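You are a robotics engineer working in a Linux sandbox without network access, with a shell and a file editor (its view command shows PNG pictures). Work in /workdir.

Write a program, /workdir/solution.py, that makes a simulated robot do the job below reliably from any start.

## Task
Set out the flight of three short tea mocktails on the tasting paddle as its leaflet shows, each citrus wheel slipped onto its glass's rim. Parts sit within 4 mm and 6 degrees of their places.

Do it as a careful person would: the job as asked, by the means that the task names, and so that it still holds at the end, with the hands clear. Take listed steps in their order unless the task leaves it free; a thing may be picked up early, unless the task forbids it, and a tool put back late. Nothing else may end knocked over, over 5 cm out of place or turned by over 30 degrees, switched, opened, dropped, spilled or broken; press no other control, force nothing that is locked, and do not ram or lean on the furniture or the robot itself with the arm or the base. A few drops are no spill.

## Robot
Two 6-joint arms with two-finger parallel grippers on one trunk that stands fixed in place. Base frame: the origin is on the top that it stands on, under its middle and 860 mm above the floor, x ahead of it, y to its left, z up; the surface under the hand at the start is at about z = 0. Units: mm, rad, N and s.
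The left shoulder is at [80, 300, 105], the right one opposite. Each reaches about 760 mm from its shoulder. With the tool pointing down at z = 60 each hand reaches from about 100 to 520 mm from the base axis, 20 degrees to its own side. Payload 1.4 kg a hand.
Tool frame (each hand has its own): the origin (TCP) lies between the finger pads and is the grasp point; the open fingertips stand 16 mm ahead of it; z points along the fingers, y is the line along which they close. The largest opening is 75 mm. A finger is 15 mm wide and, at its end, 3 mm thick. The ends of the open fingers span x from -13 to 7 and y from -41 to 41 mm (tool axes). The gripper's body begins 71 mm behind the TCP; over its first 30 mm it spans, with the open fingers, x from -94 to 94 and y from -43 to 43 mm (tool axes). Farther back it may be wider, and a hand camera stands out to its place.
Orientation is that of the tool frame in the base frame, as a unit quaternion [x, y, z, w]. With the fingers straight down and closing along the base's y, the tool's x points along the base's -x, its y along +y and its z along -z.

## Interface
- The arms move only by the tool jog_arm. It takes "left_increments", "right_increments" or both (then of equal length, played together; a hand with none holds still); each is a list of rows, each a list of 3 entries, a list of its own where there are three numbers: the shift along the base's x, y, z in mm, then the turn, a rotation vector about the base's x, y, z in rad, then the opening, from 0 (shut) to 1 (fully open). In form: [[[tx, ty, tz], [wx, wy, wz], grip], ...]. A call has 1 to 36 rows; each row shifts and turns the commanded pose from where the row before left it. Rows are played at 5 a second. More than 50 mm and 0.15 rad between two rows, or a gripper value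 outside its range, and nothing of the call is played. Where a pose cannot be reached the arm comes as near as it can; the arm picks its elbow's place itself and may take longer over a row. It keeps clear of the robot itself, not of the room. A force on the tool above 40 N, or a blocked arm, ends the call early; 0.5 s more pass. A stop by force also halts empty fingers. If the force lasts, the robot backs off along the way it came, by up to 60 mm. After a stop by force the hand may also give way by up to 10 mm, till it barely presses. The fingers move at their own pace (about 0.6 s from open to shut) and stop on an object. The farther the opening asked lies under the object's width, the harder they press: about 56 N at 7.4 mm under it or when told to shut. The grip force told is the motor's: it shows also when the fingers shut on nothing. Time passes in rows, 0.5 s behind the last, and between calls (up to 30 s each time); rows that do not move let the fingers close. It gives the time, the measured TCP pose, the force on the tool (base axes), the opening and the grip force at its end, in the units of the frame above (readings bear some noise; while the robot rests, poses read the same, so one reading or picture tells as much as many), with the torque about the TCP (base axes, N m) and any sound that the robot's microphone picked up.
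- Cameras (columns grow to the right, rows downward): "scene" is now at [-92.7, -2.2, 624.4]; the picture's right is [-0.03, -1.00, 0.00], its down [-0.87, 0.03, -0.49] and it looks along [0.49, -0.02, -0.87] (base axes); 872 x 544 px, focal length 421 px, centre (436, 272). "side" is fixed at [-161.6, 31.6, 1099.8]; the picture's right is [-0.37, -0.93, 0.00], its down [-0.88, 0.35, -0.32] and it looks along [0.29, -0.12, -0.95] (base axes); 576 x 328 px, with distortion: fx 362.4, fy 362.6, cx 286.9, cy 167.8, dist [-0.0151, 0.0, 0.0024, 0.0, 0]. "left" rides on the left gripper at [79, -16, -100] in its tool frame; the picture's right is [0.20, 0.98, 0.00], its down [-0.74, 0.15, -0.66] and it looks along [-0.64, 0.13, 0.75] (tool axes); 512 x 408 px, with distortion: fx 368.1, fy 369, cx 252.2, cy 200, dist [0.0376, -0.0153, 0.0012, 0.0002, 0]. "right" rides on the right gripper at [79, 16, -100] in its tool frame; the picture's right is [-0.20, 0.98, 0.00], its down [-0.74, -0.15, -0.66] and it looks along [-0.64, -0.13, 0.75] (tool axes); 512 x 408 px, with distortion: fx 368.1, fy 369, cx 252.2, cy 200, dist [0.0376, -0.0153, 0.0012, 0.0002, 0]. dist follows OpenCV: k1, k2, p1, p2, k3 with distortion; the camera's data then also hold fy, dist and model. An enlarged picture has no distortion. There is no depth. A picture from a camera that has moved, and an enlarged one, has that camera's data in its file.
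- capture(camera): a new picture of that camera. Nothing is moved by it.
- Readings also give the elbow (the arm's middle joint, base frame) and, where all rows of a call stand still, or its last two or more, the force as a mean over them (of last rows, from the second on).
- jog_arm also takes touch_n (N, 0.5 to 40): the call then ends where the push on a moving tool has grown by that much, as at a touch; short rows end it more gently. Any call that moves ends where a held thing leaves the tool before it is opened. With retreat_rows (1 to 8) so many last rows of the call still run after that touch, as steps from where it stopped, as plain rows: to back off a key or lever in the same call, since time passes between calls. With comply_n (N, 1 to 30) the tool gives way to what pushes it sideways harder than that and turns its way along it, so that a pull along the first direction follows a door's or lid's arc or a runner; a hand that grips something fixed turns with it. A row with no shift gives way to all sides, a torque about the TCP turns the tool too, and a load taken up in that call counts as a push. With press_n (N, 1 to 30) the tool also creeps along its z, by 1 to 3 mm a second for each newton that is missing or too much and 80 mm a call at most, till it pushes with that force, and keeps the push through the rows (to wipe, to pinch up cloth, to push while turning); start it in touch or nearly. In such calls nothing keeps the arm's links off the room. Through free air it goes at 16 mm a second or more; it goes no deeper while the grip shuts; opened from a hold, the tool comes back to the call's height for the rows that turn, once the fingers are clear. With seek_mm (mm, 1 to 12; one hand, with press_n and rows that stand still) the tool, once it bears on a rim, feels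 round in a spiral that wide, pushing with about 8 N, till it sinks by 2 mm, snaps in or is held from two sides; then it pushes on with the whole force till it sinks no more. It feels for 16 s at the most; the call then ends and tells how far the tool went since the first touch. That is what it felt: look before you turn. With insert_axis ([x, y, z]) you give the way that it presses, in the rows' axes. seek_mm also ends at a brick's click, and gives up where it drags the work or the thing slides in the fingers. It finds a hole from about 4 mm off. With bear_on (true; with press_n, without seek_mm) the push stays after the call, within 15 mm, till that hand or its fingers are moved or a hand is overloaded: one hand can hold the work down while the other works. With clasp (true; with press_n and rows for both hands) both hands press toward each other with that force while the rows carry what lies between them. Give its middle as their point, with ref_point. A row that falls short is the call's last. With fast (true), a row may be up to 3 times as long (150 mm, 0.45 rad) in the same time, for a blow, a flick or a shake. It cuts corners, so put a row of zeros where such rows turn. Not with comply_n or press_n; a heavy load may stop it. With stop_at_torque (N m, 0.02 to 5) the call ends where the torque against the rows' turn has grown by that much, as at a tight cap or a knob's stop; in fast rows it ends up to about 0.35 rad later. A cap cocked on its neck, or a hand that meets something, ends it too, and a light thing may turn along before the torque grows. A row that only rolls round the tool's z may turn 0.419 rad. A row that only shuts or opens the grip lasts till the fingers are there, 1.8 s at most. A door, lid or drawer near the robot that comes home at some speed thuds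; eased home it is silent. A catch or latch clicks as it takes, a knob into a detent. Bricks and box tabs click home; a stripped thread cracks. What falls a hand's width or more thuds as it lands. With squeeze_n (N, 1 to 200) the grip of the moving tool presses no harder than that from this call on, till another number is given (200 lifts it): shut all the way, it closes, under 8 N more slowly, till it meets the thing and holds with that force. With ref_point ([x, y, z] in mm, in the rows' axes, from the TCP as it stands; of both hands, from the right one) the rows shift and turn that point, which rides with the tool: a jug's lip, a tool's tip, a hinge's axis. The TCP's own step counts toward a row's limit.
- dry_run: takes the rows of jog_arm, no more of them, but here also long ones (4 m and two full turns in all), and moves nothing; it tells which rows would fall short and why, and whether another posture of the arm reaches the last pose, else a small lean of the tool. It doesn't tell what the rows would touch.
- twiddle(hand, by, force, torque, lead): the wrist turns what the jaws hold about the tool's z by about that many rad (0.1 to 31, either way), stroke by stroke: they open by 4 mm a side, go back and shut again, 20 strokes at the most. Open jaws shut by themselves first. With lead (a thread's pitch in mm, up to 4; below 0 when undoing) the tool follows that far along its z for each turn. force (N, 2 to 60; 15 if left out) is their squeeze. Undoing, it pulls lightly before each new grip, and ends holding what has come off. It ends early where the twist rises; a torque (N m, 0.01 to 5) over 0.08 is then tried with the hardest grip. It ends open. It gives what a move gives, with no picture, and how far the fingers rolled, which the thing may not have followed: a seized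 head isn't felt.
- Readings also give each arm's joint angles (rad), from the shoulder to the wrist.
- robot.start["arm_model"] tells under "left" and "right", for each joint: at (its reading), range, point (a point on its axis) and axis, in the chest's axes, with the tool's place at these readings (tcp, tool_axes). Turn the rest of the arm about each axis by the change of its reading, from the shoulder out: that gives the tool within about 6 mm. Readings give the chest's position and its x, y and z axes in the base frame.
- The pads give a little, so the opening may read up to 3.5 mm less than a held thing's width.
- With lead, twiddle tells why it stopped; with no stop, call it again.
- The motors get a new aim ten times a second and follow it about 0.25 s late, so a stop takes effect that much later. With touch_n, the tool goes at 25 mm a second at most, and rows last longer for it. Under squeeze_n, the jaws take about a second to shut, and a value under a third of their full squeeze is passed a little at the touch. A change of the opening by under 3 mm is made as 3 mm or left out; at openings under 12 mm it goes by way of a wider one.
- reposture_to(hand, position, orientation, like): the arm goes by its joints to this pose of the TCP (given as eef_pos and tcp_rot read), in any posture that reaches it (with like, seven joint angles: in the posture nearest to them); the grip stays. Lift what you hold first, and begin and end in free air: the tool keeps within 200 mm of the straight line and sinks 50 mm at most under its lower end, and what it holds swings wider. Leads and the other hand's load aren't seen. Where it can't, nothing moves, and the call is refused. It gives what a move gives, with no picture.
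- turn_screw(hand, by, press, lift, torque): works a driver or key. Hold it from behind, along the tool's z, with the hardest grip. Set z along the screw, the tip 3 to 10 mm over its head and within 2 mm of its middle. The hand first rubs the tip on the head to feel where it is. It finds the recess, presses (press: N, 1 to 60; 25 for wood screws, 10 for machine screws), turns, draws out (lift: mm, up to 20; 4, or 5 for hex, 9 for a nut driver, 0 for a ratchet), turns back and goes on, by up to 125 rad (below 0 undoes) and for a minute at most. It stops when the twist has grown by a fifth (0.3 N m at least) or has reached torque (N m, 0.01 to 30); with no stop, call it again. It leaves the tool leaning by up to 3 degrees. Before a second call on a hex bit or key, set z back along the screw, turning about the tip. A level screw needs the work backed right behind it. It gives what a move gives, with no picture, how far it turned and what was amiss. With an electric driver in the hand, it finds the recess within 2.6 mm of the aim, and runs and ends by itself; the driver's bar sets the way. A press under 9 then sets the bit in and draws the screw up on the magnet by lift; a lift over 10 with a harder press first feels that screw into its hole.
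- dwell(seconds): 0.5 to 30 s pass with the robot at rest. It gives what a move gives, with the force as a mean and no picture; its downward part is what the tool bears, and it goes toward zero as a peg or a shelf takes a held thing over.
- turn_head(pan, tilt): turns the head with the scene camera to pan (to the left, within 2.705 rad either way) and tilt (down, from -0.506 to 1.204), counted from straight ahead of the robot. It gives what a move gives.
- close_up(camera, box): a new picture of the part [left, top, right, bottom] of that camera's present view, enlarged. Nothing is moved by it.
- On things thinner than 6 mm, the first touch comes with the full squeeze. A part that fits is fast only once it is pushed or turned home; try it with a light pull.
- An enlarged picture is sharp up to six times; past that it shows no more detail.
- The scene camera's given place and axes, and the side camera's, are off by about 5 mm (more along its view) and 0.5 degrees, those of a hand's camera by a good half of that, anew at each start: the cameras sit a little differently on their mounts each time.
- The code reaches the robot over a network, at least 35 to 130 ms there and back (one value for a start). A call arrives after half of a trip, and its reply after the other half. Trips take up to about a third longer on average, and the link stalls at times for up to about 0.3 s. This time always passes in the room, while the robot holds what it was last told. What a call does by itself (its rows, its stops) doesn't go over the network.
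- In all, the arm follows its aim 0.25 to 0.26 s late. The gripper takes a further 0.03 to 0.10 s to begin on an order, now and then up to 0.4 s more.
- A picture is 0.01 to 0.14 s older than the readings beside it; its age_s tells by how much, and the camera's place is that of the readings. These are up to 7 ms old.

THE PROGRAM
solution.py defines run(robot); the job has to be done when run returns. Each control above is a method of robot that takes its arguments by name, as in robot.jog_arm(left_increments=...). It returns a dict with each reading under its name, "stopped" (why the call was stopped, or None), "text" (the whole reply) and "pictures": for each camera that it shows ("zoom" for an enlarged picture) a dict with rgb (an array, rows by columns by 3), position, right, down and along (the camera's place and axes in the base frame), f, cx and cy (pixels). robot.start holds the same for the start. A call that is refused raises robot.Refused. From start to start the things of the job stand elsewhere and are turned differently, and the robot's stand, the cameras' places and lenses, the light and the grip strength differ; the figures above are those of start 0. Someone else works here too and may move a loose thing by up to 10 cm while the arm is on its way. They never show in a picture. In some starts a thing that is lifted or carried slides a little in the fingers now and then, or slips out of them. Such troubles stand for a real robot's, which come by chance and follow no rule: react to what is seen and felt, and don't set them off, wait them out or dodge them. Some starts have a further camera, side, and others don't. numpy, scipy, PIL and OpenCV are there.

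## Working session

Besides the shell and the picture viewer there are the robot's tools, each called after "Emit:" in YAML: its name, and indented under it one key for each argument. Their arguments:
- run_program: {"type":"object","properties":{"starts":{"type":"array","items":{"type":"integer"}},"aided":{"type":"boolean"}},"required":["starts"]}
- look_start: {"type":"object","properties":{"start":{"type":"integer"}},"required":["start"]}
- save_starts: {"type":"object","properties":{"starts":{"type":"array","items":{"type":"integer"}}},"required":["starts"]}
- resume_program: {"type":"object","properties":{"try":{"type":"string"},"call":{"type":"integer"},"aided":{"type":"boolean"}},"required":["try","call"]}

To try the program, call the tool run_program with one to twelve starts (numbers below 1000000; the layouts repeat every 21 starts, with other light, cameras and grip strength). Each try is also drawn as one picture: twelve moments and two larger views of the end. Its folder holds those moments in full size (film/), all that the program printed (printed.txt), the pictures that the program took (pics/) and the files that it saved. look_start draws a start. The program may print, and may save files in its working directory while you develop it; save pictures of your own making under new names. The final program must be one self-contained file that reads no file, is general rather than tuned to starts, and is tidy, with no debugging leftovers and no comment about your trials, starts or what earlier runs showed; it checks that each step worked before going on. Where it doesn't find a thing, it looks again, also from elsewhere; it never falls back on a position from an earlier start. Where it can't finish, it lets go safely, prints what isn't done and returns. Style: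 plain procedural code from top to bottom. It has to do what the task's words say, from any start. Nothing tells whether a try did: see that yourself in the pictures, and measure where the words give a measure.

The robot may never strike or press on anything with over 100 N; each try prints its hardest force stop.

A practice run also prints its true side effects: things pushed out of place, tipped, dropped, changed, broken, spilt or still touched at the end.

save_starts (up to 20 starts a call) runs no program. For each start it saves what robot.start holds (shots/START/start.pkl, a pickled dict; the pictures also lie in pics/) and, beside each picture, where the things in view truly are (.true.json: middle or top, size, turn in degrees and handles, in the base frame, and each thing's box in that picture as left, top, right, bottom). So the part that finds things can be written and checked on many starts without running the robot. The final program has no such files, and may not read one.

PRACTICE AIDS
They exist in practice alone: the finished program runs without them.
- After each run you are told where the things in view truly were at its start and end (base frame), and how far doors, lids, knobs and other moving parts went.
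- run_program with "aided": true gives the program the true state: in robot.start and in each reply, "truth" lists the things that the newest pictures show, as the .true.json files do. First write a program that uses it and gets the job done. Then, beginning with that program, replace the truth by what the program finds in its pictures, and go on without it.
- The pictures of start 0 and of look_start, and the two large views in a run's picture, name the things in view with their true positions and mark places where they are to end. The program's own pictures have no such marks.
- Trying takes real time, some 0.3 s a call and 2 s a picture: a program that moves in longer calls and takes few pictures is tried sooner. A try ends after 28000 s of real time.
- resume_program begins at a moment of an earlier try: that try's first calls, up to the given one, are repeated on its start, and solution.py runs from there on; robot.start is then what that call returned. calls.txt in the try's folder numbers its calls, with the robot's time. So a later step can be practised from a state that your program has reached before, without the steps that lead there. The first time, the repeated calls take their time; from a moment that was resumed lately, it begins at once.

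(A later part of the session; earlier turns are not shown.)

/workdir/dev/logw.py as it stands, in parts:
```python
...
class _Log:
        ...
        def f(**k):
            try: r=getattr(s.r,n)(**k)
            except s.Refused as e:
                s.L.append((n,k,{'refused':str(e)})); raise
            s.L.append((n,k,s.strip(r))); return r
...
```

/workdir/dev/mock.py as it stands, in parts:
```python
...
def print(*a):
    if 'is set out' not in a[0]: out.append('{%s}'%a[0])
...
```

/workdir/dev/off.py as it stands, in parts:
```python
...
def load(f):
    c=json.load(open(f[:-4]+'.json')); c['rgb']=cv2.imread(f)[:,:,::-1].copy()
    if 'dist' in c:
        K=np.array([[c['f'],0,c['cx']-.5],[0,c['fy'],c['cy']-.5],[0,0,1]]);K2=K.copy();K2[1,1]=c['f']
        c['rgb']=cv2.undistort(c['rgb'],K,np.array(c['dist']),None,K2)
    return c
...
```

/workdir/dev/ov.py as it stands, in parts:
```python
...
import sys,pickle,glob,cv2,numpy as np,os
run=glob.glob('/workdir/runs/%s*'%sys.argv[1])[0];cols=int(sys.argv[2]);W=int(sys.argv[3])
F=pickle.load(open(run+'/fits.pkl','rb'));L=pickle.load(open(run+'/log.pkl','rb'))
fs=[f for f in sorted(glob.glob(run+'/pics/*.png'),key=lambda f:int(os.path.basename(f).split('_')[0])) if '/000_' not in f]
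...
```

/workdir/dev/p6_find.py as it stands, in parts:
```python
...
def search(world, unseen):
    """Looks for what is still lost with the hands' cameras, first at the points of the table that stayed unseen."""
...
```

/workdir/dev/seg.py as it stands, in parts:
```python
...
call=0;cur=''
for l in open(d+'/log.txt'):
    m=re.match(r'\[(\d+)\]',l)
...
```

```bash
cd /workdir && cat > dev/ends.py <<'E'
"ends.py run [kinds]: true poses in the paddle frame right after each release, and at the end"
import sys,glob,pickle,re,numpy as np
np.set_printoptions(suppress=True,precision=1,linewidth=200)
kinds=sys.argv[2:] or ['wheel','card']
def frame_of(T):
    p=[t for t in T if 'paddle' in t['name']][0];a=np.radians(p['yaw']);R=np.array([[np.cos(a),-np.sin(a),0],[np.sin(a),np.cos(a),0],[0,0,1]])
    return lambda t:((np.array(t['centre'])-p['centre'])@R+(30,0,9)),p['yaw']
for d in sorted(glob.glob('/workdir/runs/%s*'%sys.argv[1]),key=lambda d:int(d.split('start')[1])):
    L=pickle.load(open(d+'/log.pkl','rb'));print('#',d[-12:]);plan='';rel=''
    End=[r['truth'] for n,k,r in L if len(r.get('truth',[]))>12][-1]
    for l in open(d+'/log.txt'):
        l=re.sub(r'\s+',' ',l).replace('[ ','[').replace(' ]',']')
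        m=re.search(r'== \w+ \w+ (\d) (\w)\w+ (\S+) tilt (\d+)',l)
        if m: plan='%s%s%2s'%(m[1],m[2],m[4]);col=int(m[1])
        m=re.search(r'\[(\d+)\] release \w+ \w+ (\[.*?\])',l)
        if m: rel=m[2];rc=int(m[1])
        m=re.search(r'\[(\d+)\] sits (\w+) (\w+) (\w+) (.*)',l)
        if m and m[3] in kinds and rel:
            T=L[int(m[1])][2]['truth'];f,yaw=frame_of(End);get=lambda T:[t for t in T if t['name'].startswith(m[2]) and t['name'].endswith(m[3])][0]
            t=get(T);e=get(End);pre=get(L[rc][2]['truth']);x0=100*col-100
            s='%s %s %-5s rel %-18s pre %2d | %s tilt %2d yaw %3d | end %2d | est %s'%(m[3],plan,m[4],rel,pre['tilt'],f(t)-(x0,0,0),t['tilt'],(t['yaw']-yaw+90)%180-90,e['tilt'],m[5])
            if m[3]=='wheel':
                g=lambda T,k:min([u for u in T if u['name'].endswith(k)],key=lambda u:np.linalg.norm(f(u)-(x0,-17.7,40)))
                tilts=[g(r['truth'],'glass')['tilt'] for n,k,r in L[rc-16:rc+10] if n=='jog_arm']
                s+=' ball %s gtilt %d'%((f(g(End,'ball'))-f(g(End,'glass')))[:2].round(),max(tilts))
            print(s);rel=''
E
python3 dev/ends.py 022 wheel | grep -v "^#" | cut -c7-; python3 dev/ends.py 022 card | grep -v "^#" | cut -c6-
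```

```text
0r10 True  rel [0.3 -0.1 -1.5]    pre 13 | [ 27.6 -19.6  98. ] tilt 13 yaw  -1 | end 13 | est [0.6 -0.1 0.3 0.5 -0.5 -1.7]  ball [10. -2.] gtilt 1
1r 0 True  rel [-0. 0.1 0.1]      pre 12 | [ 27.6 -18.1  98. ] tilt 19 yaw   0 | end 13 | est [0.3 -0.4 0.1 -0.3 3.1 0.6]  ball [1. 1.] gtilt 0
2r10 True  rel [-0.4 -0.1 -0.2]   pre 13 | [ 26.7 -18.6  98. ] tilt 14 yaw  -1 | end 14 | est [0.4 -0.2 0.4 4.4 0.6 -2.5]  ball [1. 0.] gtilt 0
1r27 True  rel [-0.2 0.7 0.1]     pre 13 | [-72.4 -19.6  98. ] tilt 13 yaw  -2 | end 13 | est [0.6 -0.2 0.3 0.7 -0.4 -1.8]  ball [1. 1.] gtilt 0
0r10 True  rel [-0.8 -0.6 0.3]    pre 12 | [ 28.3 -19.5  98. ] tilt 14 yaw   1 | end 14 | est [0.5 -0.7 0.1 -2.7 0.1 0.6]  ball [10.  1.] gtilt 1
1r 0 True  rel [0.1 -0.2 0.3]     pre 13 | [ 27.4 -17.9  98. ] tilt 12 yaw  -4 | end 13 | est [0.3 1.3 0.1 1.2 0.2 -2.2]  ball [ 1. -1.] gtilt 0
2r10 True  rel [-0.3 0.1 0.4]     pre 13 | [ 27.4 -19.4  98. ] tilt 14 yaw  -4 | end 14 | est [0.6 0.4 -0.3 0.1 1.3 -3.1]  ball [0. 1.] gtilt 0
2r41 True  rel [-0.4 -0.4 0.8]    pre 14 | [-171.7  -19.5   98. ] tilt 14 yaw   1 | end 14 | est [0.5 -0.8 0.2 -2.8 0.1 0.5]  ball [0. 1.] gtilt 0
0r10 True  rel [-0. -0. 0.1]      pre 13 | [ 26.4 -18.8  98. ] tilt 13 yaw   0 | end 13 | est [0.4 -0.3 -0.1 0.6 2. -1.3]  ball [-1. -1.] gtilt 0
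1r 0 True  rel [0.5 -0.1 -0.2]    pre 13 | [ 27.7 -17.9  98. ] tilt 13 yaw   1 | end 13 | est [0.8 -0.3 0. -0.8 -0.5 1.9]  ball [-1. -1.] gtilt 0
2r10 True  rel [0.3 0.3 0.3]      pre 11 | [ 28.1 -16.9  98. ] tilt 13 yaw   1 | end 13 | est [1.3 1.4 -0.8 -2.1 0.8 -0.6]  ball [ 1. -0.] gtilt 0
1r27 True  rel [-0.1 1.2 1.]      pre 13 | [-73.6 -18.8  98. ] tilt 13 yaw  -2 | end 13 | est [0.5 -0.4 -0. 0.6 2.4 -1.4]  ball [-1. -1.] gtilt 0
0r24 True  rel [0.1 0.2 0.7]      pre 17 | [ 28.1 -19.2  98. ] tilt 13 yaw   4 | end 13 | est [0.7 1. -1.3 -0.1 3.7 2.5]  ball [1. 1.] gtilt 0
1r10 True  rel [-0.6 0.2 0.6]     pre 14 | [ 27.3 -19.2  98. ] tilt 13 yaw   0 | end 13 | est [0.6 0.4 -0.2 -0.4 1.6 0.1]  ball [0. 0.] gtilt 0
2r 0 True  rel [0.1 0.2 0.4]      pre 12 | [ 27.5 -18.2  98. ] tilt 14 yaw   0 | end 14 | est [0.4 0.4 -0.2 1.7 -1.1 0.6]  ball [1. 1.] gtilt 0
1r27 True  rel [0.7 0. -0.2]      pre 13 | [-71.9 -19.2  98. ] tilt 13 yaw   3 | end 13 | est [0.7 1. -1.3 -0.2 3.7 2.5]  ball [0. 0.] gtilt 0
0r17 True  rel [0.1 0.6 0.8]      pre 15 | [ 27.8 -17.4  98. ] tilt 11 yaw   4 | end 13 | est [0.4 1.2 0.6 -1.4 1. 1.9]  ball [1. 0.] gtilt 0
1r10 True  rel [-0.1 0. 0.]       pre 15 | [ 27.9 -18.1  98. ] tilt 19 yaw  -1 | end 13 | est [0.5 0.7 0.1 0.3 1.2 -2.3]  ball [2. 1.] gtilt 0
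2r 0 True  rel [-0.6 -0.2 0.2]    pre 13 | [ 29.1 -17.8  98. ] tilt 13 yaw  -1 | end 13 | est [0.8 -0.1 -0. 0.5 0.6 -1.1]  ball [2. 1.] gtilt 0
1l27 True  rel [0.6 0.2 0.8]      pre 13 | [-72.2 -17.4  98. ] tilt 13 yaw   4 | end 13 | est [0.4 1.1 0.7 -1.3 0.9 1.8]  ball [2. 1.] gtilt 0
0r10 True  rel [-0.6 -0.4 0.5]    pre 12 | [ 27.3 -19.   98. ] tilt 13 yaw  -2 | end 13 | est [0.3 0.5 -0.6 1.1 -1.8 -3.3]  ball [ 9. -0.] gtilt 1
1r 0 True  rel [0.2 0.4 -0.3]     pre 13 | [ 27.6 -18.3  98. ] tilt 14 yaw  -2 | end 14 | est [0.5 0.5 -0.7 1. 0.1 -3.2]  ball [2. 0.] gtilt 0
2r 0 False rel [0.4 0.1 0.6]      pre 13 | [ 27.  -18.6  98. ] tilt 18 yaw   4 | end 14 | est [0.8 0.1 -0.9 -2.3 2.6 5.3]  ball [10.  1.] gtilt 0
2r 0 True  rel [0.6 -0.5 0.5]     pre 15 | [ 27.1 -19.6  98. ] tilt 13 yaw   2 | end 14 | est [0.5 -0.6 -0.3 -0.9 1.9 1.8]  ball [10.  1.] gtilt 0
1r27 True  rel [0.5 -0.2 0.5]     pre 13 | [-72.7 -19.   98. ] tilt 13 yaw  -3 | end 13 | est [0.4 0.4 -0.5 1.1 -1.8 -3.4]  ball [2. 0.] gtilt 0
0r17 True  rel [-0.4 -0.4 0.3]    pre 14 | [ 28.  -18.2  98. ] tilt 13 yaw   1 | end 13 | est [0.8 1.4 0.1 0.8 -1.9 -0.3]  ball [8. 1.] gtilt 1
1r 0 True  rel [-0. -0.3 0.1]     pre 12 | [ 27.3 -19.2  98. ] tilt 19 yaw   3 | end 14 | est [0.2 -0.4 -0. -1.9 2.8 2.9]  ball [2. 0.] gtilt 0
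2r 0 True  rel [-0.2 -0. 0.7]     pre 14 | [ 27.5 -18.2  98. ] tilt 13 yaw  -2 | end 13 | est [0.8 1. 0.2 2.2 1.8 -2.5]  ball [ 8. -0.] gtilt 1
1r27 True  rel [1. -0.3 0.1]      pre 13 | [-72.  -18.2  98. ] tilt 13 yaw   1 | end 13 | est [0.8 1.4 0.1 0.7 -2. -0.2]  ball [2. 0.] gtilt 0
0r 0 True  rel [-0.5 0.3 0.8]     pre 11 | [ 27.3 -17.8  98. ] tilt 12 yaw  -1 | end 13 | est [0.5 0.4 0. 3.3 -0.8 -0.6]  ball [10.  0.] gtilt 1
1r10 True  rel [-0.1 0.4 -0.3]    pre 12 | [ 25.4 -25.1 101. ] tilt 12 yaw   1 | end 13 | est [0.7 -0.7 0.9 -1.7 0.7 -1.2]  ball [-2. -8.] gtilt 7
2r10 True  rel [-0.3 0.3 -0.]     pre 12 | [ 27.3 -18.3  98. ] tilt 18 yaw   2 | end 13 | est [0.3 1. 0.6 1.7 0.4 1.]  ball [-0.  1.] gtilt 0
2r41 True  rel [0.7 -0.5 0.8]     pre 13 | [-171.7  -17.8   98. ] tilt 13 yaw  -1 | end 13 | est [0.5 0.3 0.1 3.2 -0.7 -0.7]  ball [-0.  1.] gtilt 0
0r10 True  rel [0.3 -0.1 0.5]     pre 17 | [ 27.5 -18.6  98. ] tilt 13 yaw  -2 | end 13 | est [0.8 0.4 0.1 1.3 2.9 -2.7]  ball [1. 1.] gtilt 0
1r10 True  rel [-0.4 0.5 -0.1]    pre 12 | [ 27.1 -17.5  98. ] tilt 14 yaw   1 | end 14 | est [0.4 0.8 0. 0.7 -0.1 -0.6]  ball [3. 0.] gtilt 0
2r10 True  rel [-0.1 -0.2 -0.]    pre 10 | [ 27.8 -17.2  98. ] tilt 14 yaw  -1 | end 14 | est [0.6 0.8 0.7 3.5 -1.2 -1.]  ball [ 2. -1.] gtilt 1
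1r27 True  rel [-0.3 -0.1 0.]     pre 13 | [-72.5 -18.6  98. ] tilt 13 yaw  -4 | end 13 | est [0.8 0.4 0.1 1.1 2.9 -2.8]  ball [3. 0.] gtilt 0
0r10 True  rel [0.1 0.1 0.1]      pre 11 | [ 27. -20.  98.] tilt 13 yaw   1 | end 13 | est [0.6 -0.3 0.3 0.7 -1.5 0.3]  ball [4. 2.] gtilt 0
1r 0 True  rel [0. 0.2 -0.4]      pre 12 | [ 28. -17.  98.] tilt 13 yaw   2 | end 13 | est [0.6 0.8 -0.2 1.8 -0. 1.5]  ball [0. 0.] gtilt 0
2r10 True  rel [-0.2 -0.3 0.3]    pre 15 | [ 27. -19.  98.] tilt 14 yaw  -2 | end 14 | est [1.5 0.1 -0.9 2.1 1.9 -1.8]  ball [-2.  2.] gtilt 0
1r27 True  rel [-0.1 0.9 -1.3]    pre 13 | [-73. -20.  98.] tilt 13 yaw   1 | end 13 | est [0.6 -0.3 0.4 0.8 -1.4 0.4]  ball [0. 0.] gtilt 0
0l41 True  rel [-0.3 -0.3 0.6]    pre  3 | [  0.2 -64.6  28. ] tilt  3 yaw   0 | end  3 | est [-1.2 0.4 -1.4 2.3 1.8 0.6] 
2r41 True  rel [-0.5 -0.3 0.7]    pre  2 | [ -0.7 -63.6  28. ] tilt  0 yaw   0 | end  0 | est [-0.7 0.6 0.7 1.3 -0.4 0.2] 
1r27 True  rel [-0.2 0.7 0.1]     pre  3 | [ -0.7 -65.1  28. ] tilt  6 yaw   0 | end  6 | est [-0.7 1.8 -2.3 5.6 -0.3 -0.1] 
0l41 True  rel [0.1 -0.1 0.5]     pre  1 | [  0.7 -63.5  28. ] tilt  0 yaw   0 | end  0 | est [0.8 -0.1 0.2 -0.1 0. 0.2] 
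1r27 True  rel [0.1 -0. 0.6]      pre  4 | [ -0.3 -66.   28. ] tilt  4 yaw   0 | end  5 | est [-0.6 0.2 -0.5 3.7 -0.3 -0.1] 
2r41 True  rel [-0.4 -0.4 0.8]    pre  2 | [ -0.2 -65.5  28. ] tilt  0 yaw   0 | end  0 | est [0. -0.8 0.8 -0.6 -1. -0.4] 
0l41 True  rel [0.3 0.6 0.4]      pre  3 | [  0.2 -64.1  28. ] tilt  0 yaw   0 | end  0 | est [0.1 0.6 -0.4 0.6 0.6 0.2] 
2r41 False rel [-0.6 0. 0.4]      pre  3 | [ -0.4 -66.   28. ] tilt  7 yaw   0 | end  0 | est [-0.7 0.2 -0. 6.1 -0.6 -0.2] 
2r41 True  rel [0.5 -0.2 0.4]     pre  2 | [  0.7 -64.1  28. ] tilt  0 yaw   0 | end  0 | est [0.5 -0.1 0.4 0.3 -0.1 -0.] 
1r27 True  rel [-0.1 1.2 1.]      pre  3 | [ -0.6 -65.   28. ] tilt  3 yaw   0 | end  3 | est [0.6 1.9 -1.9 2.5 -1.2 2.5] 
2l20 True  rel [-0. 0.2 0.2]      pre  4 | [  0.7 -65.2  28. ] tilt  4 yaw   0 | end  5 | est [-0.4 0.5 0.1 3.4 0.7 -1.8] 
0l41 True  rel [0.4 -0. 0.7]      pre  2 | [  0.2 -65.2  28. ] tilt  0 yaw   0 | end  0 | est [0.5 0.2 -0.9 -0.5 0.8 0.7] 
1r27 True  rel [0.7 0. -0.2]      pre  3 | [  1.4 -64.2  28. ] tilt  0 yaw   0 | end  0 | est [0.9 0.3 -0.4 0.1 0.2 -0.1] 
0l41 True  rel [-0.3 0.2 0.7]     pre  3 | [  0.3 -66.9  28. ] tilt  4 yaw   0 | end  4 | est [-0.6 0.8 -0.4 4.8 1.3 0.6] 
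2l20 False rel [0.9 0.1 0.2]      pre  3 | [  0.5 -65.4  28. ] tilt  4 yaw   0 | end  0 | est [-0.4 -0.8 1.1 6. -0.1 4.5] 
2r41 True  rel [-0.7 0.6 0.3]     pre  2 | [ -0.5 -64.5  28. ] tilt  2 yaw   0 | end  0 | est [-0.7 0.7 0.2 2.1 -0.6 -0.7] 
1l27 True  rel [0.6 0.2 0.8]      pre  3 | [  2.4 -65.5  28. ] tilt  4 yaw   1 | end  4 | est [0.9 0.3 -0.3 3.2 -0.1 0.1] 
0l41 False rel [0.2 -0.1 0.4]     pre  3 | [  0.2 -65.6  28. ] tilt  6 yaw   0 | end  0 | est [-1.7 1.4 -1.5 5.8 3.5 2.1] 
0l41 True  rel [-0.5 -0. 0.2]     pre  2 | [  0.  -63.6  28. ] tilt  0 yaw   0 | end  0 | est [0.4 0. -0.2 -0.2 -0.1 0.5] 
2r41 False rel [0.5 -0.2 -0.]     pre  3 | [  0.  -66.1  28. ] tilt  7 yaw   0 | end  0 | est [0.8 0.1 -0.1 5.7 -0.9 -0.5] 
2r41 True  rel [0.4 -0.1 0.3]     pre  2 | [ -0.1 -64.2  28. ] tilt  0 yaw   0 | end  0 | est [0.3 -0.3 0.3 -0.1 -0.6 -0.5] 
1r27 True  rel [0.5 -0.2 0.5]     pre  3 | [ -0.5 -64.9  28. ] tilt  4 yaw   0 | end  4 | est [-0.4 -0.4 -0. 2.9 -0.5 -0.2] 
2l20 True  rel [0.1 0. 1.3]       pre  3 | [  0.7 -65.2  28. ] tilt  3 yaw   0 | end  3 | est [0.2 0.5 -1.5 2.6 -0.7 -1.] 
0l41 True  rel [0.4 0.6 0.6]      pre  2 | [  1.2 -64.1  28. ] tilt  0 yaw   0 | end  0 | est [0.8 0.7 0.7 0.8 0.5 0.1] 
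1r27 True  rel [1. -0.3 0.1]      pre  3 | [  1.5 -65.1  28. ] tilt  4 yaw   0 | end  4 | est [0.6 0.5 -1.6 2.9 -0.1 0.1] 
0r20 True  rel [0. 1.3 -0.8]      pre  5 | [  0.1 -64.3  28. ] tilt  5 yaw   0 | end  5 | est [0.1 -0.1 -0.4 3.9 0.2 0.1] 
1r34 True  rel [0. -0.1 0.4]      pre  4 | [  0.1 -64.5  28. ] tilt  4 yaw   0 | end  4 | est [0.9 1.5 -0.8 3.4 -0.9 1.4] 
2r41 True  rel [0.7 -0.5 0.8]     pre  2 | [  0.1 -64.8  28. ] tilt  0 yaw   0 | end  0 | est [0.6 -0.4 1.1 0.2 -0.2 0.2] 
2r41 True  rel [-0.5 -0.4 0.8]    pre  3 | [ -0.7 -64.   28. ] tilt  4 yaw   0 | end  4 | est [-0.2 -0.5 0.2 2.6 -1.1 -0.9] 
0l41 True  rel [0.5 -0.1 0.2]     pre  3 | [  0.9 -64.2  28. ] tilt  0 yaw   1 | end  0 | est [0.6 0.6 -0. 0.5 0.9 1.] 
1r27 True  rel [-0.3 -0.1 0.]     pre  4 | [ -1.3 -65.3  28. ] tilt  4 yaw   0 | end  4 | est [-0.4 0.3 -0.3 3.8 -0.3 -0.2] 
0l41 True  rel [0.3 0.3 0.8]      pre  2 | [  1. -64.  28.] tilt  0 yaw   0 | end  0 | est [-0.1 0.7 -0.2 0.6 1.8 1.2] 
2r41 True  rel [-0.3 -0.6 0.8]    pre  3 | [ -1. -64.  28.] tilt  0 yaw   0 | end  0 | est [-1. -0.1 1. 0.6 -0.6 -0.] 
1r27 True  rel [-0.1 0.9 -1.3]    pre  2 | [ -1. -64.  28.] tilt  0 yaw  -1 | end  0 | est [-0.5 1.1 -1.9 -0.6 0.4 -0.1] 
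```

```bash
cd /workdir && wc -l dev/p*.py && cat dev/build.sh
```

```text
  117 dev/p1_base.py
  216 dev/p2_shapes.py
  207 dev/p3_est.py
  221 dev/p4_see.py
  206 dev/p5_move.py
  164 dev/p6_find.py
  134 dev/p7_job.py
  294 dev/p8_run.py
   61 dev/pf.py
 1620 total
#!/bin/bash
# build.sh [extra python line]: dev build of solution.py
cd /workdir; cat dev/p[0-9]_*.py dev/dbg.py > solution.py; echo "$1" >> solution.py; cat dev/logw.py >> solution.py; python3 -m py_compile solution.py && echo built
```

```bash
cd /workdir && cat dev/p1_base.py dev/p2_shapes.py
```

```text
"""Sets out the flight of three tea mocktails on the tasting paddle, in the leaflet's order.

The outline of every part is known. Outlines are fitted to enlarged pictures, and each fit
updates one common estimate of where the parts, the cameras and the soft arms truly are.
Each part is taken with a grasp that keeps clear of its neighbours, lined up over its place
by sight, lowered, let go and looked at again. Units are mm, rad and N.
"""
from contextlib import suppress
from types import SimpleNamespace as Record

import cv2
import numpy as np
from numpy.linalg import inv, norm
from scipy.interpolate import CubicSpline
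from scipy.spatial import ConvexHull
from scipy.spatial.transform import Rotation

DEG = np.pi / 180
UP = np.array([0.0, 0.0, 1.0])
SIDE = {"left": 1, "right": -1}
OTHER = {"left": "right", "right": "left"}


class Trouble(Exception):
    """A step did not go as it should."""


# ---------------------------------------------------------------- frames

def frame(shift=(0, 0, 0), turn=(0, 0, 0)):
    pose = np.eye(4)
    pose[:3, :3] = cv2.Rodrigues(np.array(turn, float))[0]
    pose[:3, 3] = shift
    return pose


def nudge(six):
    return frame(six[:3], six[3:])


def turn_of(pose):
    return Rotation.from_matrix(pose[:3, :3]).as_rotvec()


def six_of(pose):
    return np.r_[pose[:3, 3], turn_of(pose)]


def carried(pose, points):
    return np.asarray(points, float) @ pose[:3, :3].T + pose[:3, 3]


def unit(vectors):
    return vectors / (norm(vectors, axis=-1, keepdims=True) + 1e-9)


def lean_of(pose):
    return np.arccos(np.clip(pose[2, 2], -1, 1))


def yaw_of(pose):
    return np.arctan2(pose[1, 0], pose[0, 0])


def hand_turn(heading, tilt):
    """Fingers down, leaning forward by tilt, with the hand's camera looking along heading."""
    return frame(turn=heading * UP) @ frame(turn=(0, np.pi - tilt, 0))


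# ---------------------------------------------------------------- the arms

# Joints: swing, shoulder, elbow, wrist pitch, wrist yaw, roll.
LINKS = np.array([264.0, 252.3, 73.7])
ELBOW_BEND = 0.2401
SHOULDER = np.array([20.0, 0.0, 105.0])
WRIST_TO_TCP = np.array([44.3, 0.0, 166.6])
JOINT_LOW = np.array([-2.5, -1.53, 0.68, -1.535, -1.53, -2.06])
JOINT_HIGH = np.array([2.5, 2.05, 3.05, 1.535, 1.53, 2.06])
FEET = {hand: frame((60, 300 * side, 0)) for hand, side in SIDE.items()}


def arm_points(foot, joints):
    """The shoulder, the elbow and the two joints of the wrist, of an arm whose foot has this pose."""
    pitch = np.cumsum(joints[1:4]) - [0, ELBOW_BEND, 0]
    steps = LINKS[:, None] * np.array([np.sin(pitch), np.zeros(3), np.cos(pitch)]).T
    return carried(foot @ frame(turn=joints[0] * UP), np.cumsum(np.vstack([SHOULDER, steps]), 0))


def forward(foot, joints):
    pose = (foot @ frame(turn=joints[0] * UP) @ frame(turn=(0, joints[1:4].sum(), 0))
            @ frame(turn=(joints[4], 0, 0)) @ frame(turn=joints[5] * UP))
    pose[:3, 3] = arm_points(foot, joints)[3] + pose[:3, :3] @ WRIST_TO_TCP
    return pose


def inverse(foot, tool):
    """The joint angles for a pose of the tool; not numbers where the arm is too short."""
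    tool = inv(foot) @ tool
    wrist = carried(tool, -WRIST_TO_TCP)
    swing = np.arctan2(wrist[1], wrist[0])
    rest = frame(turn=-swing * UP) @ tool
    pitch = np.arctan2(rest[0, 2], rest[2, 2]) % (2 * np.pi)
    out = np.hypot(wrist[0], wrist[1]) - SHOULDER[0] - LINKS[2] * np.sin(pitch)
    rise = wrist[2] - SHOULDER[2] - LINKS[2] * np.cos(pitch)
    cosine = (out ** 2 + rise ** 2 - LINKS[0] ** 2 - LINKS[1] ** 2) / (2 * LINKS[0] * LINKS[1])
    bend = np.arccos(cosine) if abs(cosine) < 0.998 else np.nan
    shoulder = np.arctan2(out, rise) - np.arctan2(LINKS[1] * np.sin(bend), LINKS[0] + LINKS[1] * np.cos(bend))
    elbow = bend + ELBOW_BEND
    return np.array([swing, shoulder, elbow, pitch - shoulder - elbow,
                     -np.arcsin(np.clip(rest[1, 2], -1, 1)), np.arctan2(rest[1, 0], rest[1, 1])])


def joint_room(joints):
    """How far the nearest joint is from its limit; negative where the pose is out of reach."""
    return -1.0 if np.isnan(joints).any() else np.minimum(joints - JOINT_LOW, JOINT_HIGH - joints).min()


# ---------------------------------------------------------------- solids

def solid(corners):
    """A convex body: its bounding planes, points spread over its skin, and a sphere around it."""
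    corners = np.array(corners, float)
    hull, middle = ConvexHull(corners), (corners.min(0) + corners.max(0)) / 2
    radius = norm(corners - middle, axis=1).max()
    spacing, points = max(4.0, radius / 6), []
    for a, b, c in corners[hull.simplices]:
        count = int(max(norm(a - b), norm(b - c), norm(c - a)) / spacing) + 1
        i, j = np.array([(i, j) for i in range(count + 1) for j in range(count + 1 - i)]).T / count
        points.append(a + np.outer(i, b - a) + np.outer(j, c - a))
    points = np.vstack(points)
    skin = np.vstack([corners, corners.mean(0), points[np.unique(np.round(points / spacing), axis=0, return_index=True)[1]]])
    return Record(planes=np.unique(hull.equations.round(4), axis=0), skin=skin, middle=middle, radius=radius)


def box(xs, ys, zs):
    return solid([(x, y, z) for x in xs for y in ys for z in zs])


def ring(radius, z, count):
    angles = (np.arange(count) + 0.5) * 2 * np.pi / count
    return np.c_[radius * np.cos(angles), radius * np.sin(angles), np.full(count, float(z))]


def drum(profile, pose=np.eye(4)):
    return solid(carried(pose, np.vstack([ring(radius, z, 16) for radius, z in profile])))


def staves(low, high, wall, count=12):
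    """A hollow cone between two rings, each given by its outer radius and its height."""
    rings = np.array([ring(radius - inward, z, count) for radius, z in (low, high) for inward in (-0.5, wall - 0.5)])
    return [solid(np.vstack([rings[:, k - 1], rings[:, k]])) for k in range(count)]


# ---------------------------------------------------------------- outlines
# An outline is an array of rows: a point on an edge and the edge's direction, in the part's
# own frame. What is seen depends on the eye, which is given in the same frame.

def line(start, end, spacing=4.0):
    start, end = np.array(start, float), np.array(end, float)
    count = max(1, round(norm(end - start) / spacing))
    points = start + np.outer((np.arange(count) + 0.5) / count, end - start)
    return np.c_[points, np.tile(unit(end - start), (count, 1))]


def circle(radius, z, count=32, centre=(0, 0)):
    points = ring(radius, z, count)
    return np.c_[points + [*centre, 0], unit(np.cross(UP, points))]


def near_arc(radius, z, eye, count=32):
    edge = circle(radius, z, count)
    return edge[((eye - edge[:, :3])[:, :2] * edge[:, :2]).sum(1) > 0]


def flanks(profile, eye, spacing=4.0):
    """The two side contours of a body of revolution, whose profile has rows of radius and height."""
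    radii, heights = np.transpose(profile)
    z, rows = np.arange(heights[0], heights[-1], 0.2), []
    radius = np.interp(z, heights, radii)
    slope = np.gradient(radius, z)
    cosine = (radius + slope * (eye[2] - z)) / np.hypot(eye[0], eye[1])
    for side in (-1, 1):
        angle = np.arctan2(eye[1], eye[0]) + side * np.arccos(np.clip(cosine, -1, 1))
        points = np.c_[radius * np.cos(angle), radius * np.sin(angle), z]
        along = unit(np.cross(np.c_[np.cos(angle), np.sin(angle), -slope], eye - points))
        run = np.cumsum(abs((np.gradient(points, axis=0) * along).sum(1)) * (abs(cosine) < 1))
        rows.append(np.c_[points, along][np.diff(np.round(run / spacing), prepend=0) > 0])
    return np.vstack(rows)


def seen_in_hollow(edge, eye, within_mouth):
    """The rows of an edge below the paddle's top that are seen through the hollow's mouth."""
    points = edge[:, :3]
    share = (PADDLE_TOP - points[:, 2]) / (eye[2] - points[:, 2])
    return edge[within_mouth(points + share[:, None] * (eye - points))]


# The paddle's frame: x toward the handle, y toward the flasks' wells, z up from the table.
PADDLE_TOP = 18.0
CHAMFER = 1.5
COLUMNS = (-100.0, 0.0, 100.0)
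FLASK_WELL = Record(y=48.7, radius=19.6, floor=8.0)
GLASS_WELL = Record(y=-17.7, radius=20.6, floor=12.0)
SLOT = Record(y=-63.9, half_length=28.8, half_width=1.3, floor=8.0)


def paddle_outline(eye):
    top, low = PADDLE_TOP, PADDLE_TOP - CHAMFER
    corners = [(-155, -78, top), (155, -78, top), (155, 78, top), (-155, 78, top)]
    rows = [line(corners[k - 1], corners[k], 10) for k in range(4)]
    for x in COLUMNS:
        for well in (FLASK_WELL, GLASS_WELL):
            centre, mouth = (x, well.y), well.radius + CHAMFER
            rows.append(circle(mouth, top, 24, centre))
            rows.append(seen_in_hollow(circle(well.radius, low, 24, centre), eye,
                                       lambda at: norm(at[:, :2] - centre, axis=1) < mouth - 1.2))
        for rim, z in ((CHAMFER, top), (0, low)):
            a, b = SLOT.half_length + rim, SLOT.half_width + rim
            corners = np.array([(-a, -b, z), (a, -b, z), (a, b, z), (-a, b, z)]) + (x, SLOT.y, 0)
            edge = np.vstack([line(corners[k - 1], corners[k], 7) for k in range(4)])
            half = np.array([SLOT.half_length, SLOT.half_width]) + CHAMFER + (0.1 if rim else -1.0)
            rows.append(seen_in_hollow(edge, eye, lambda at: (abs(at[:, :2] - (x, SLOT.y)) < half).all(1)))
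    return np.vstack(rows)


def flask_outline(eye):
    cork = [circle(8.7, 97, 20), flanks([(7.9, 88), (8.7, 97)], eye, 2.5), near_arc(7.6, 85.7, eye, 20)]
    body = [near_arc(19, 0, eye), flanks([(19.1, 0), (19.1, 52), (8.8, 70), (8.8, 83)], eye, 3.5)]
    tea = [near_arc(17, 3.5, eye, 20), flanks([(17.5, 44), (17.5, 52)], eye, 3), circle(13.5, 57, 24)]
    return np.vstack(cork + body + tea + [near_arc(19.2, 44, eye), near_arc(19, 20.4, eye)])


GLASS_WALL = CubicSpline((10, 16, 26, 37, 48, 58, 72, 89), (19.8, 25.5, 28.5, 27.0, 24.3, 23.0, 24.7, 28.5), bc_type="natural")
GLASS_PROFILE = [(GLASS_WALL(z), z) for z in np.arange(10, 89, 0.5)]


def glass_outline(eye):
    return np.vstack([circle(28.8, 90, 40), circle(27.0, 90, 40), flanks(GLASS_PROFILE, eye, 3.0),
                      circle(18.8, 9.9, 40), near_arc(19.8, 0.3, eye)])


def ball_outline(eye):
    distance = norm(eye)
    across = unit(np.cross(eye, [1, 0.1, 0]))
    axes = np.array([across, np.cross(eye / distance, across), eye / distance])
    edge = circle(15 * np.sqrt(1 - (15 / distance) ** 2), 15 ** 2 / distance, 40)
    return np.c_[edge[:, :3] @ axes, edge[:, 3:] @ axes]


def wheel_outline(eye):
    """The wheel's faces look along y, and its slit opens downward."""
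    face, open_view = 2.5 * np.sign(eye[1]), abs(unit(eye)[1]) > 0.25
    near, far, *pith = [circle(radius, y, 40)[:, [0, 2, 1, 3, 5, 4]]
                        for radius, y in ((21, face), (21, -face), (19, face), (16.8, face))]
    far = far[((eye - far[:, :3]) * far[:, :3])[:, [0, 2]].sum(1) > 0]
    rind = flanks([(21, -2.5), (21, 2.5)], eye[[0, 2, 1]], 1.7)[:, [0, 2, 1, 3, 5, 4]]
    rims = np.vstack([near, far, rind] + pith * int(open_view))
    slit = [line((2.4 * side, face, 3), (2.4 * side, face, -16), 2) for side in (-1, 1)]
    spokes = [line(*[(r * np.sin(a), face, r * np.cos(a)) for r in (7, 16)]) for a in np.arange(-144, 145, 36) * DEG]
    return np.vstack([rims[(rims[:, 2] > 0) | (abs(rims[:, 0]) > 4.5)]] + (slit + spokes) * int(open_view))


def card_outline(eye):
    """The card's printed face looks along -y; its origin is the middle of its lower edge."""
    face, end = np.sign(eye[1]), 28 * np.sign(eye[0])
    corners = [(-28, face, 0), (28, face, 0), (28, face, 40), (-28, face, 40)]
    rows = [line(corners[k - 1], corners[k], 3) for k in range(4)] + [line((-28, -face, 40), (28, -face, 40), 3)]
    return np.vstack(rows + [line((end, -face, 0), (end, -face, 40), 3)] * int(abs(eye[0]) > 28))


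def tray_outline(eye):
    corners = [(-87, -26, 14), (87, -26, 14), (87, 26, 14), (-87, 26, 14)]
    return np.vstack([line(corners[k - 1], corners[k], 6) for k in range(4)])


def fingers_outline(eye):
    """The contours of the fully open fingertips, from the hand's own camera."""
    near = [(10.2, 49, -30), (9.9, 43.5, -16.8), (9.1, 39.5, 9.7), (5.8, 37.5, 14.9), (-3.8, 37.5, 15), (-16.2, 37.5, 0.5)]
    far = [(7.8, -49, -25.6), (8.6, -43.5, -15.4), (7.5, -39.5, 13), (6.1, -37.5, 14.3), (-4.6, -37.5, 14.1), (-19.8, -37.5, -3.3)]
    contours = np.array([near, far]) * (1, np.sign(eye[1]), 1)
    return np.vstack([line(start, end, 1.5) for contour in contours for start, end in zip(contour, contour[1:])])


# A finger's cross sections, from its tip back: z, least and most x, inner and outer y.
FINGER = np.array([(15.5, -5, 6.5, 0, 2.2), (-15, -33, 7.5, 0, 6.5), (-34, -58, 7.5, 1.5, 16), (-64, -94, 7.5, 3, 27)])


def finger_solid(first, side):
    return solid([(x, side * y, z) for z, x0, x1, y0, y1 in FINGER[first:first + 2] for x in (x0, x1) for y in (y0, y1)])


FINGER_SOLIDS = {side: [finger_solid(first, side) for first in range(3)] for side in (-1, 1)}
HAND_SOLIDS = [box((-94, 7), (-45, 45), (-98, -64)), drum([(32, -190), (32, -98)], frame((-44.3, 0, 0)))]
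CAMERA_SOLIDS = {hand: [box((70, 104), sorted((-SIDE[hand], -35 * SIDE[hand])), (-126, -92)),
                        box((-15, 75), sorted((5 * SIDE[hand], -22 * SIDE[hand])), (-120, -105))] for hand in SIDE}

# For each kind of thing: its outline and how far that may be off; the least likeness for a find and
# the least share of the outline on edges for a fit; the height of its origin where it waits; the
# turns under which it looks different; points that show its colour; its solids and those of its stand.
SHAPES = {
    "paddle": Record(outline=paddle_outline, slack=0.15, least_score=0.5, least_support=0.18, height=0.0,
                     turns=np.arange(0, 360, 5) * DEG, patch=None,
                     solids=[box((-155, 155), (-78, 78), (0, 18)), box((155, 215), (-18, 18), (0, 18))], stand=[]),
    "tray": Record(outline=tray_outline, slack=0.8, least_score=0.65, least_support=0.25, height=0.0,
                   turns=np.arange(0, 180, 6) * DEG,
                   patch=np.array([(x, y, 14) for x in (-75, -25, 25, 75) for y in (-20, 20)]),
                   solids=[box((-87, 87), (-26, 26), (0, 14))], stand=[]),
    "flask": Record(outline=flask_outline, slack=0.25, least_score=0.42, least_support=0.25, height=0.0,
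                    turns=[0.0], patch=np.vstack([ring(11, z, 6) for z in (16, 28, 40)]),
                    solids=[drum([(19, 0), (19, 52), (9, 70)]), drum([(9.5, 70), (9.5, 97)])], stand=[]),
    "glass": Record(outline=glass_outline, slack=0.5, least_score=0.55, least_support=0.25, height=0.0,
                    turns=[0.0], patch=None,
                    solids=[drum([(20, 0), (28.5, 20), (28.5, 32), (22.7, 58)]), *staves((22.7, 58), (29, 90), 2.2)],
                    stand=[]),
    "ball": Record(outline=ball_outline, slack=0.2, least_score=0.6, least_support=0.3, height=15.0,
                   turns=[0.0], patch=np.vstack([ring(9, 0, 8), ring(4, 5, 4)]),
                   solids=[drum([(6, -14), (13, -8), (15, 0), (13, 8), (6, 14)])], stand=[]),
    "wheel": Record(outline=wheel_outline, slack=0.2, least_score=0.38, least_support=0.25, height=27.5,
                    turns=np.arange(0, 180, 10) * DEG,
                    patch=np.array([(20 * np.sin(a), 0, 20 * np.cos(a)) for a in np.linspace(-1.2, 1.2, 9)]),
                    solids=[drum([(21, -2.5), (21, 2.5)], frame(turn=(90 * DEG, 0, 0)))],
                    stand=[box((-1.5, 1.5), (-29, 29), (-27.5, 2)), box((-28, 28), (-29, 29), (-27.5, -23.5))]),
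    "card": Record(outline=card_outline, slack=0.2, least_score=0.48, least_support=0.22, height=6.0,
                   turns=np.arange(-180, 0, 10) * DEG,
                   patch=np.array([(x, 0, z) for x in (-24, -12, 0, 12, 24) for z in (17, 38)]),
                   solids=[box((-28, 28), (-1, 1), (0, 40))], stand=[box((-40, 40), (-16, 16), (-6, 11))]),
}
# The things on the table, the most telling ones first, each with its colour.
THINGS = [("paddle", None), ("tray", "black"), ("flask", "red"), ("flask", "yellow"), ("flask", "green"),
          *[("glass", None)] * 3, ("card", "red"), ("card", "yellow"), ("card", "green"),
          ("wheel", "lemon"), ("wheel", "lime"), ("wheel", "orange"), *[("ball", "white")] * 3]
```

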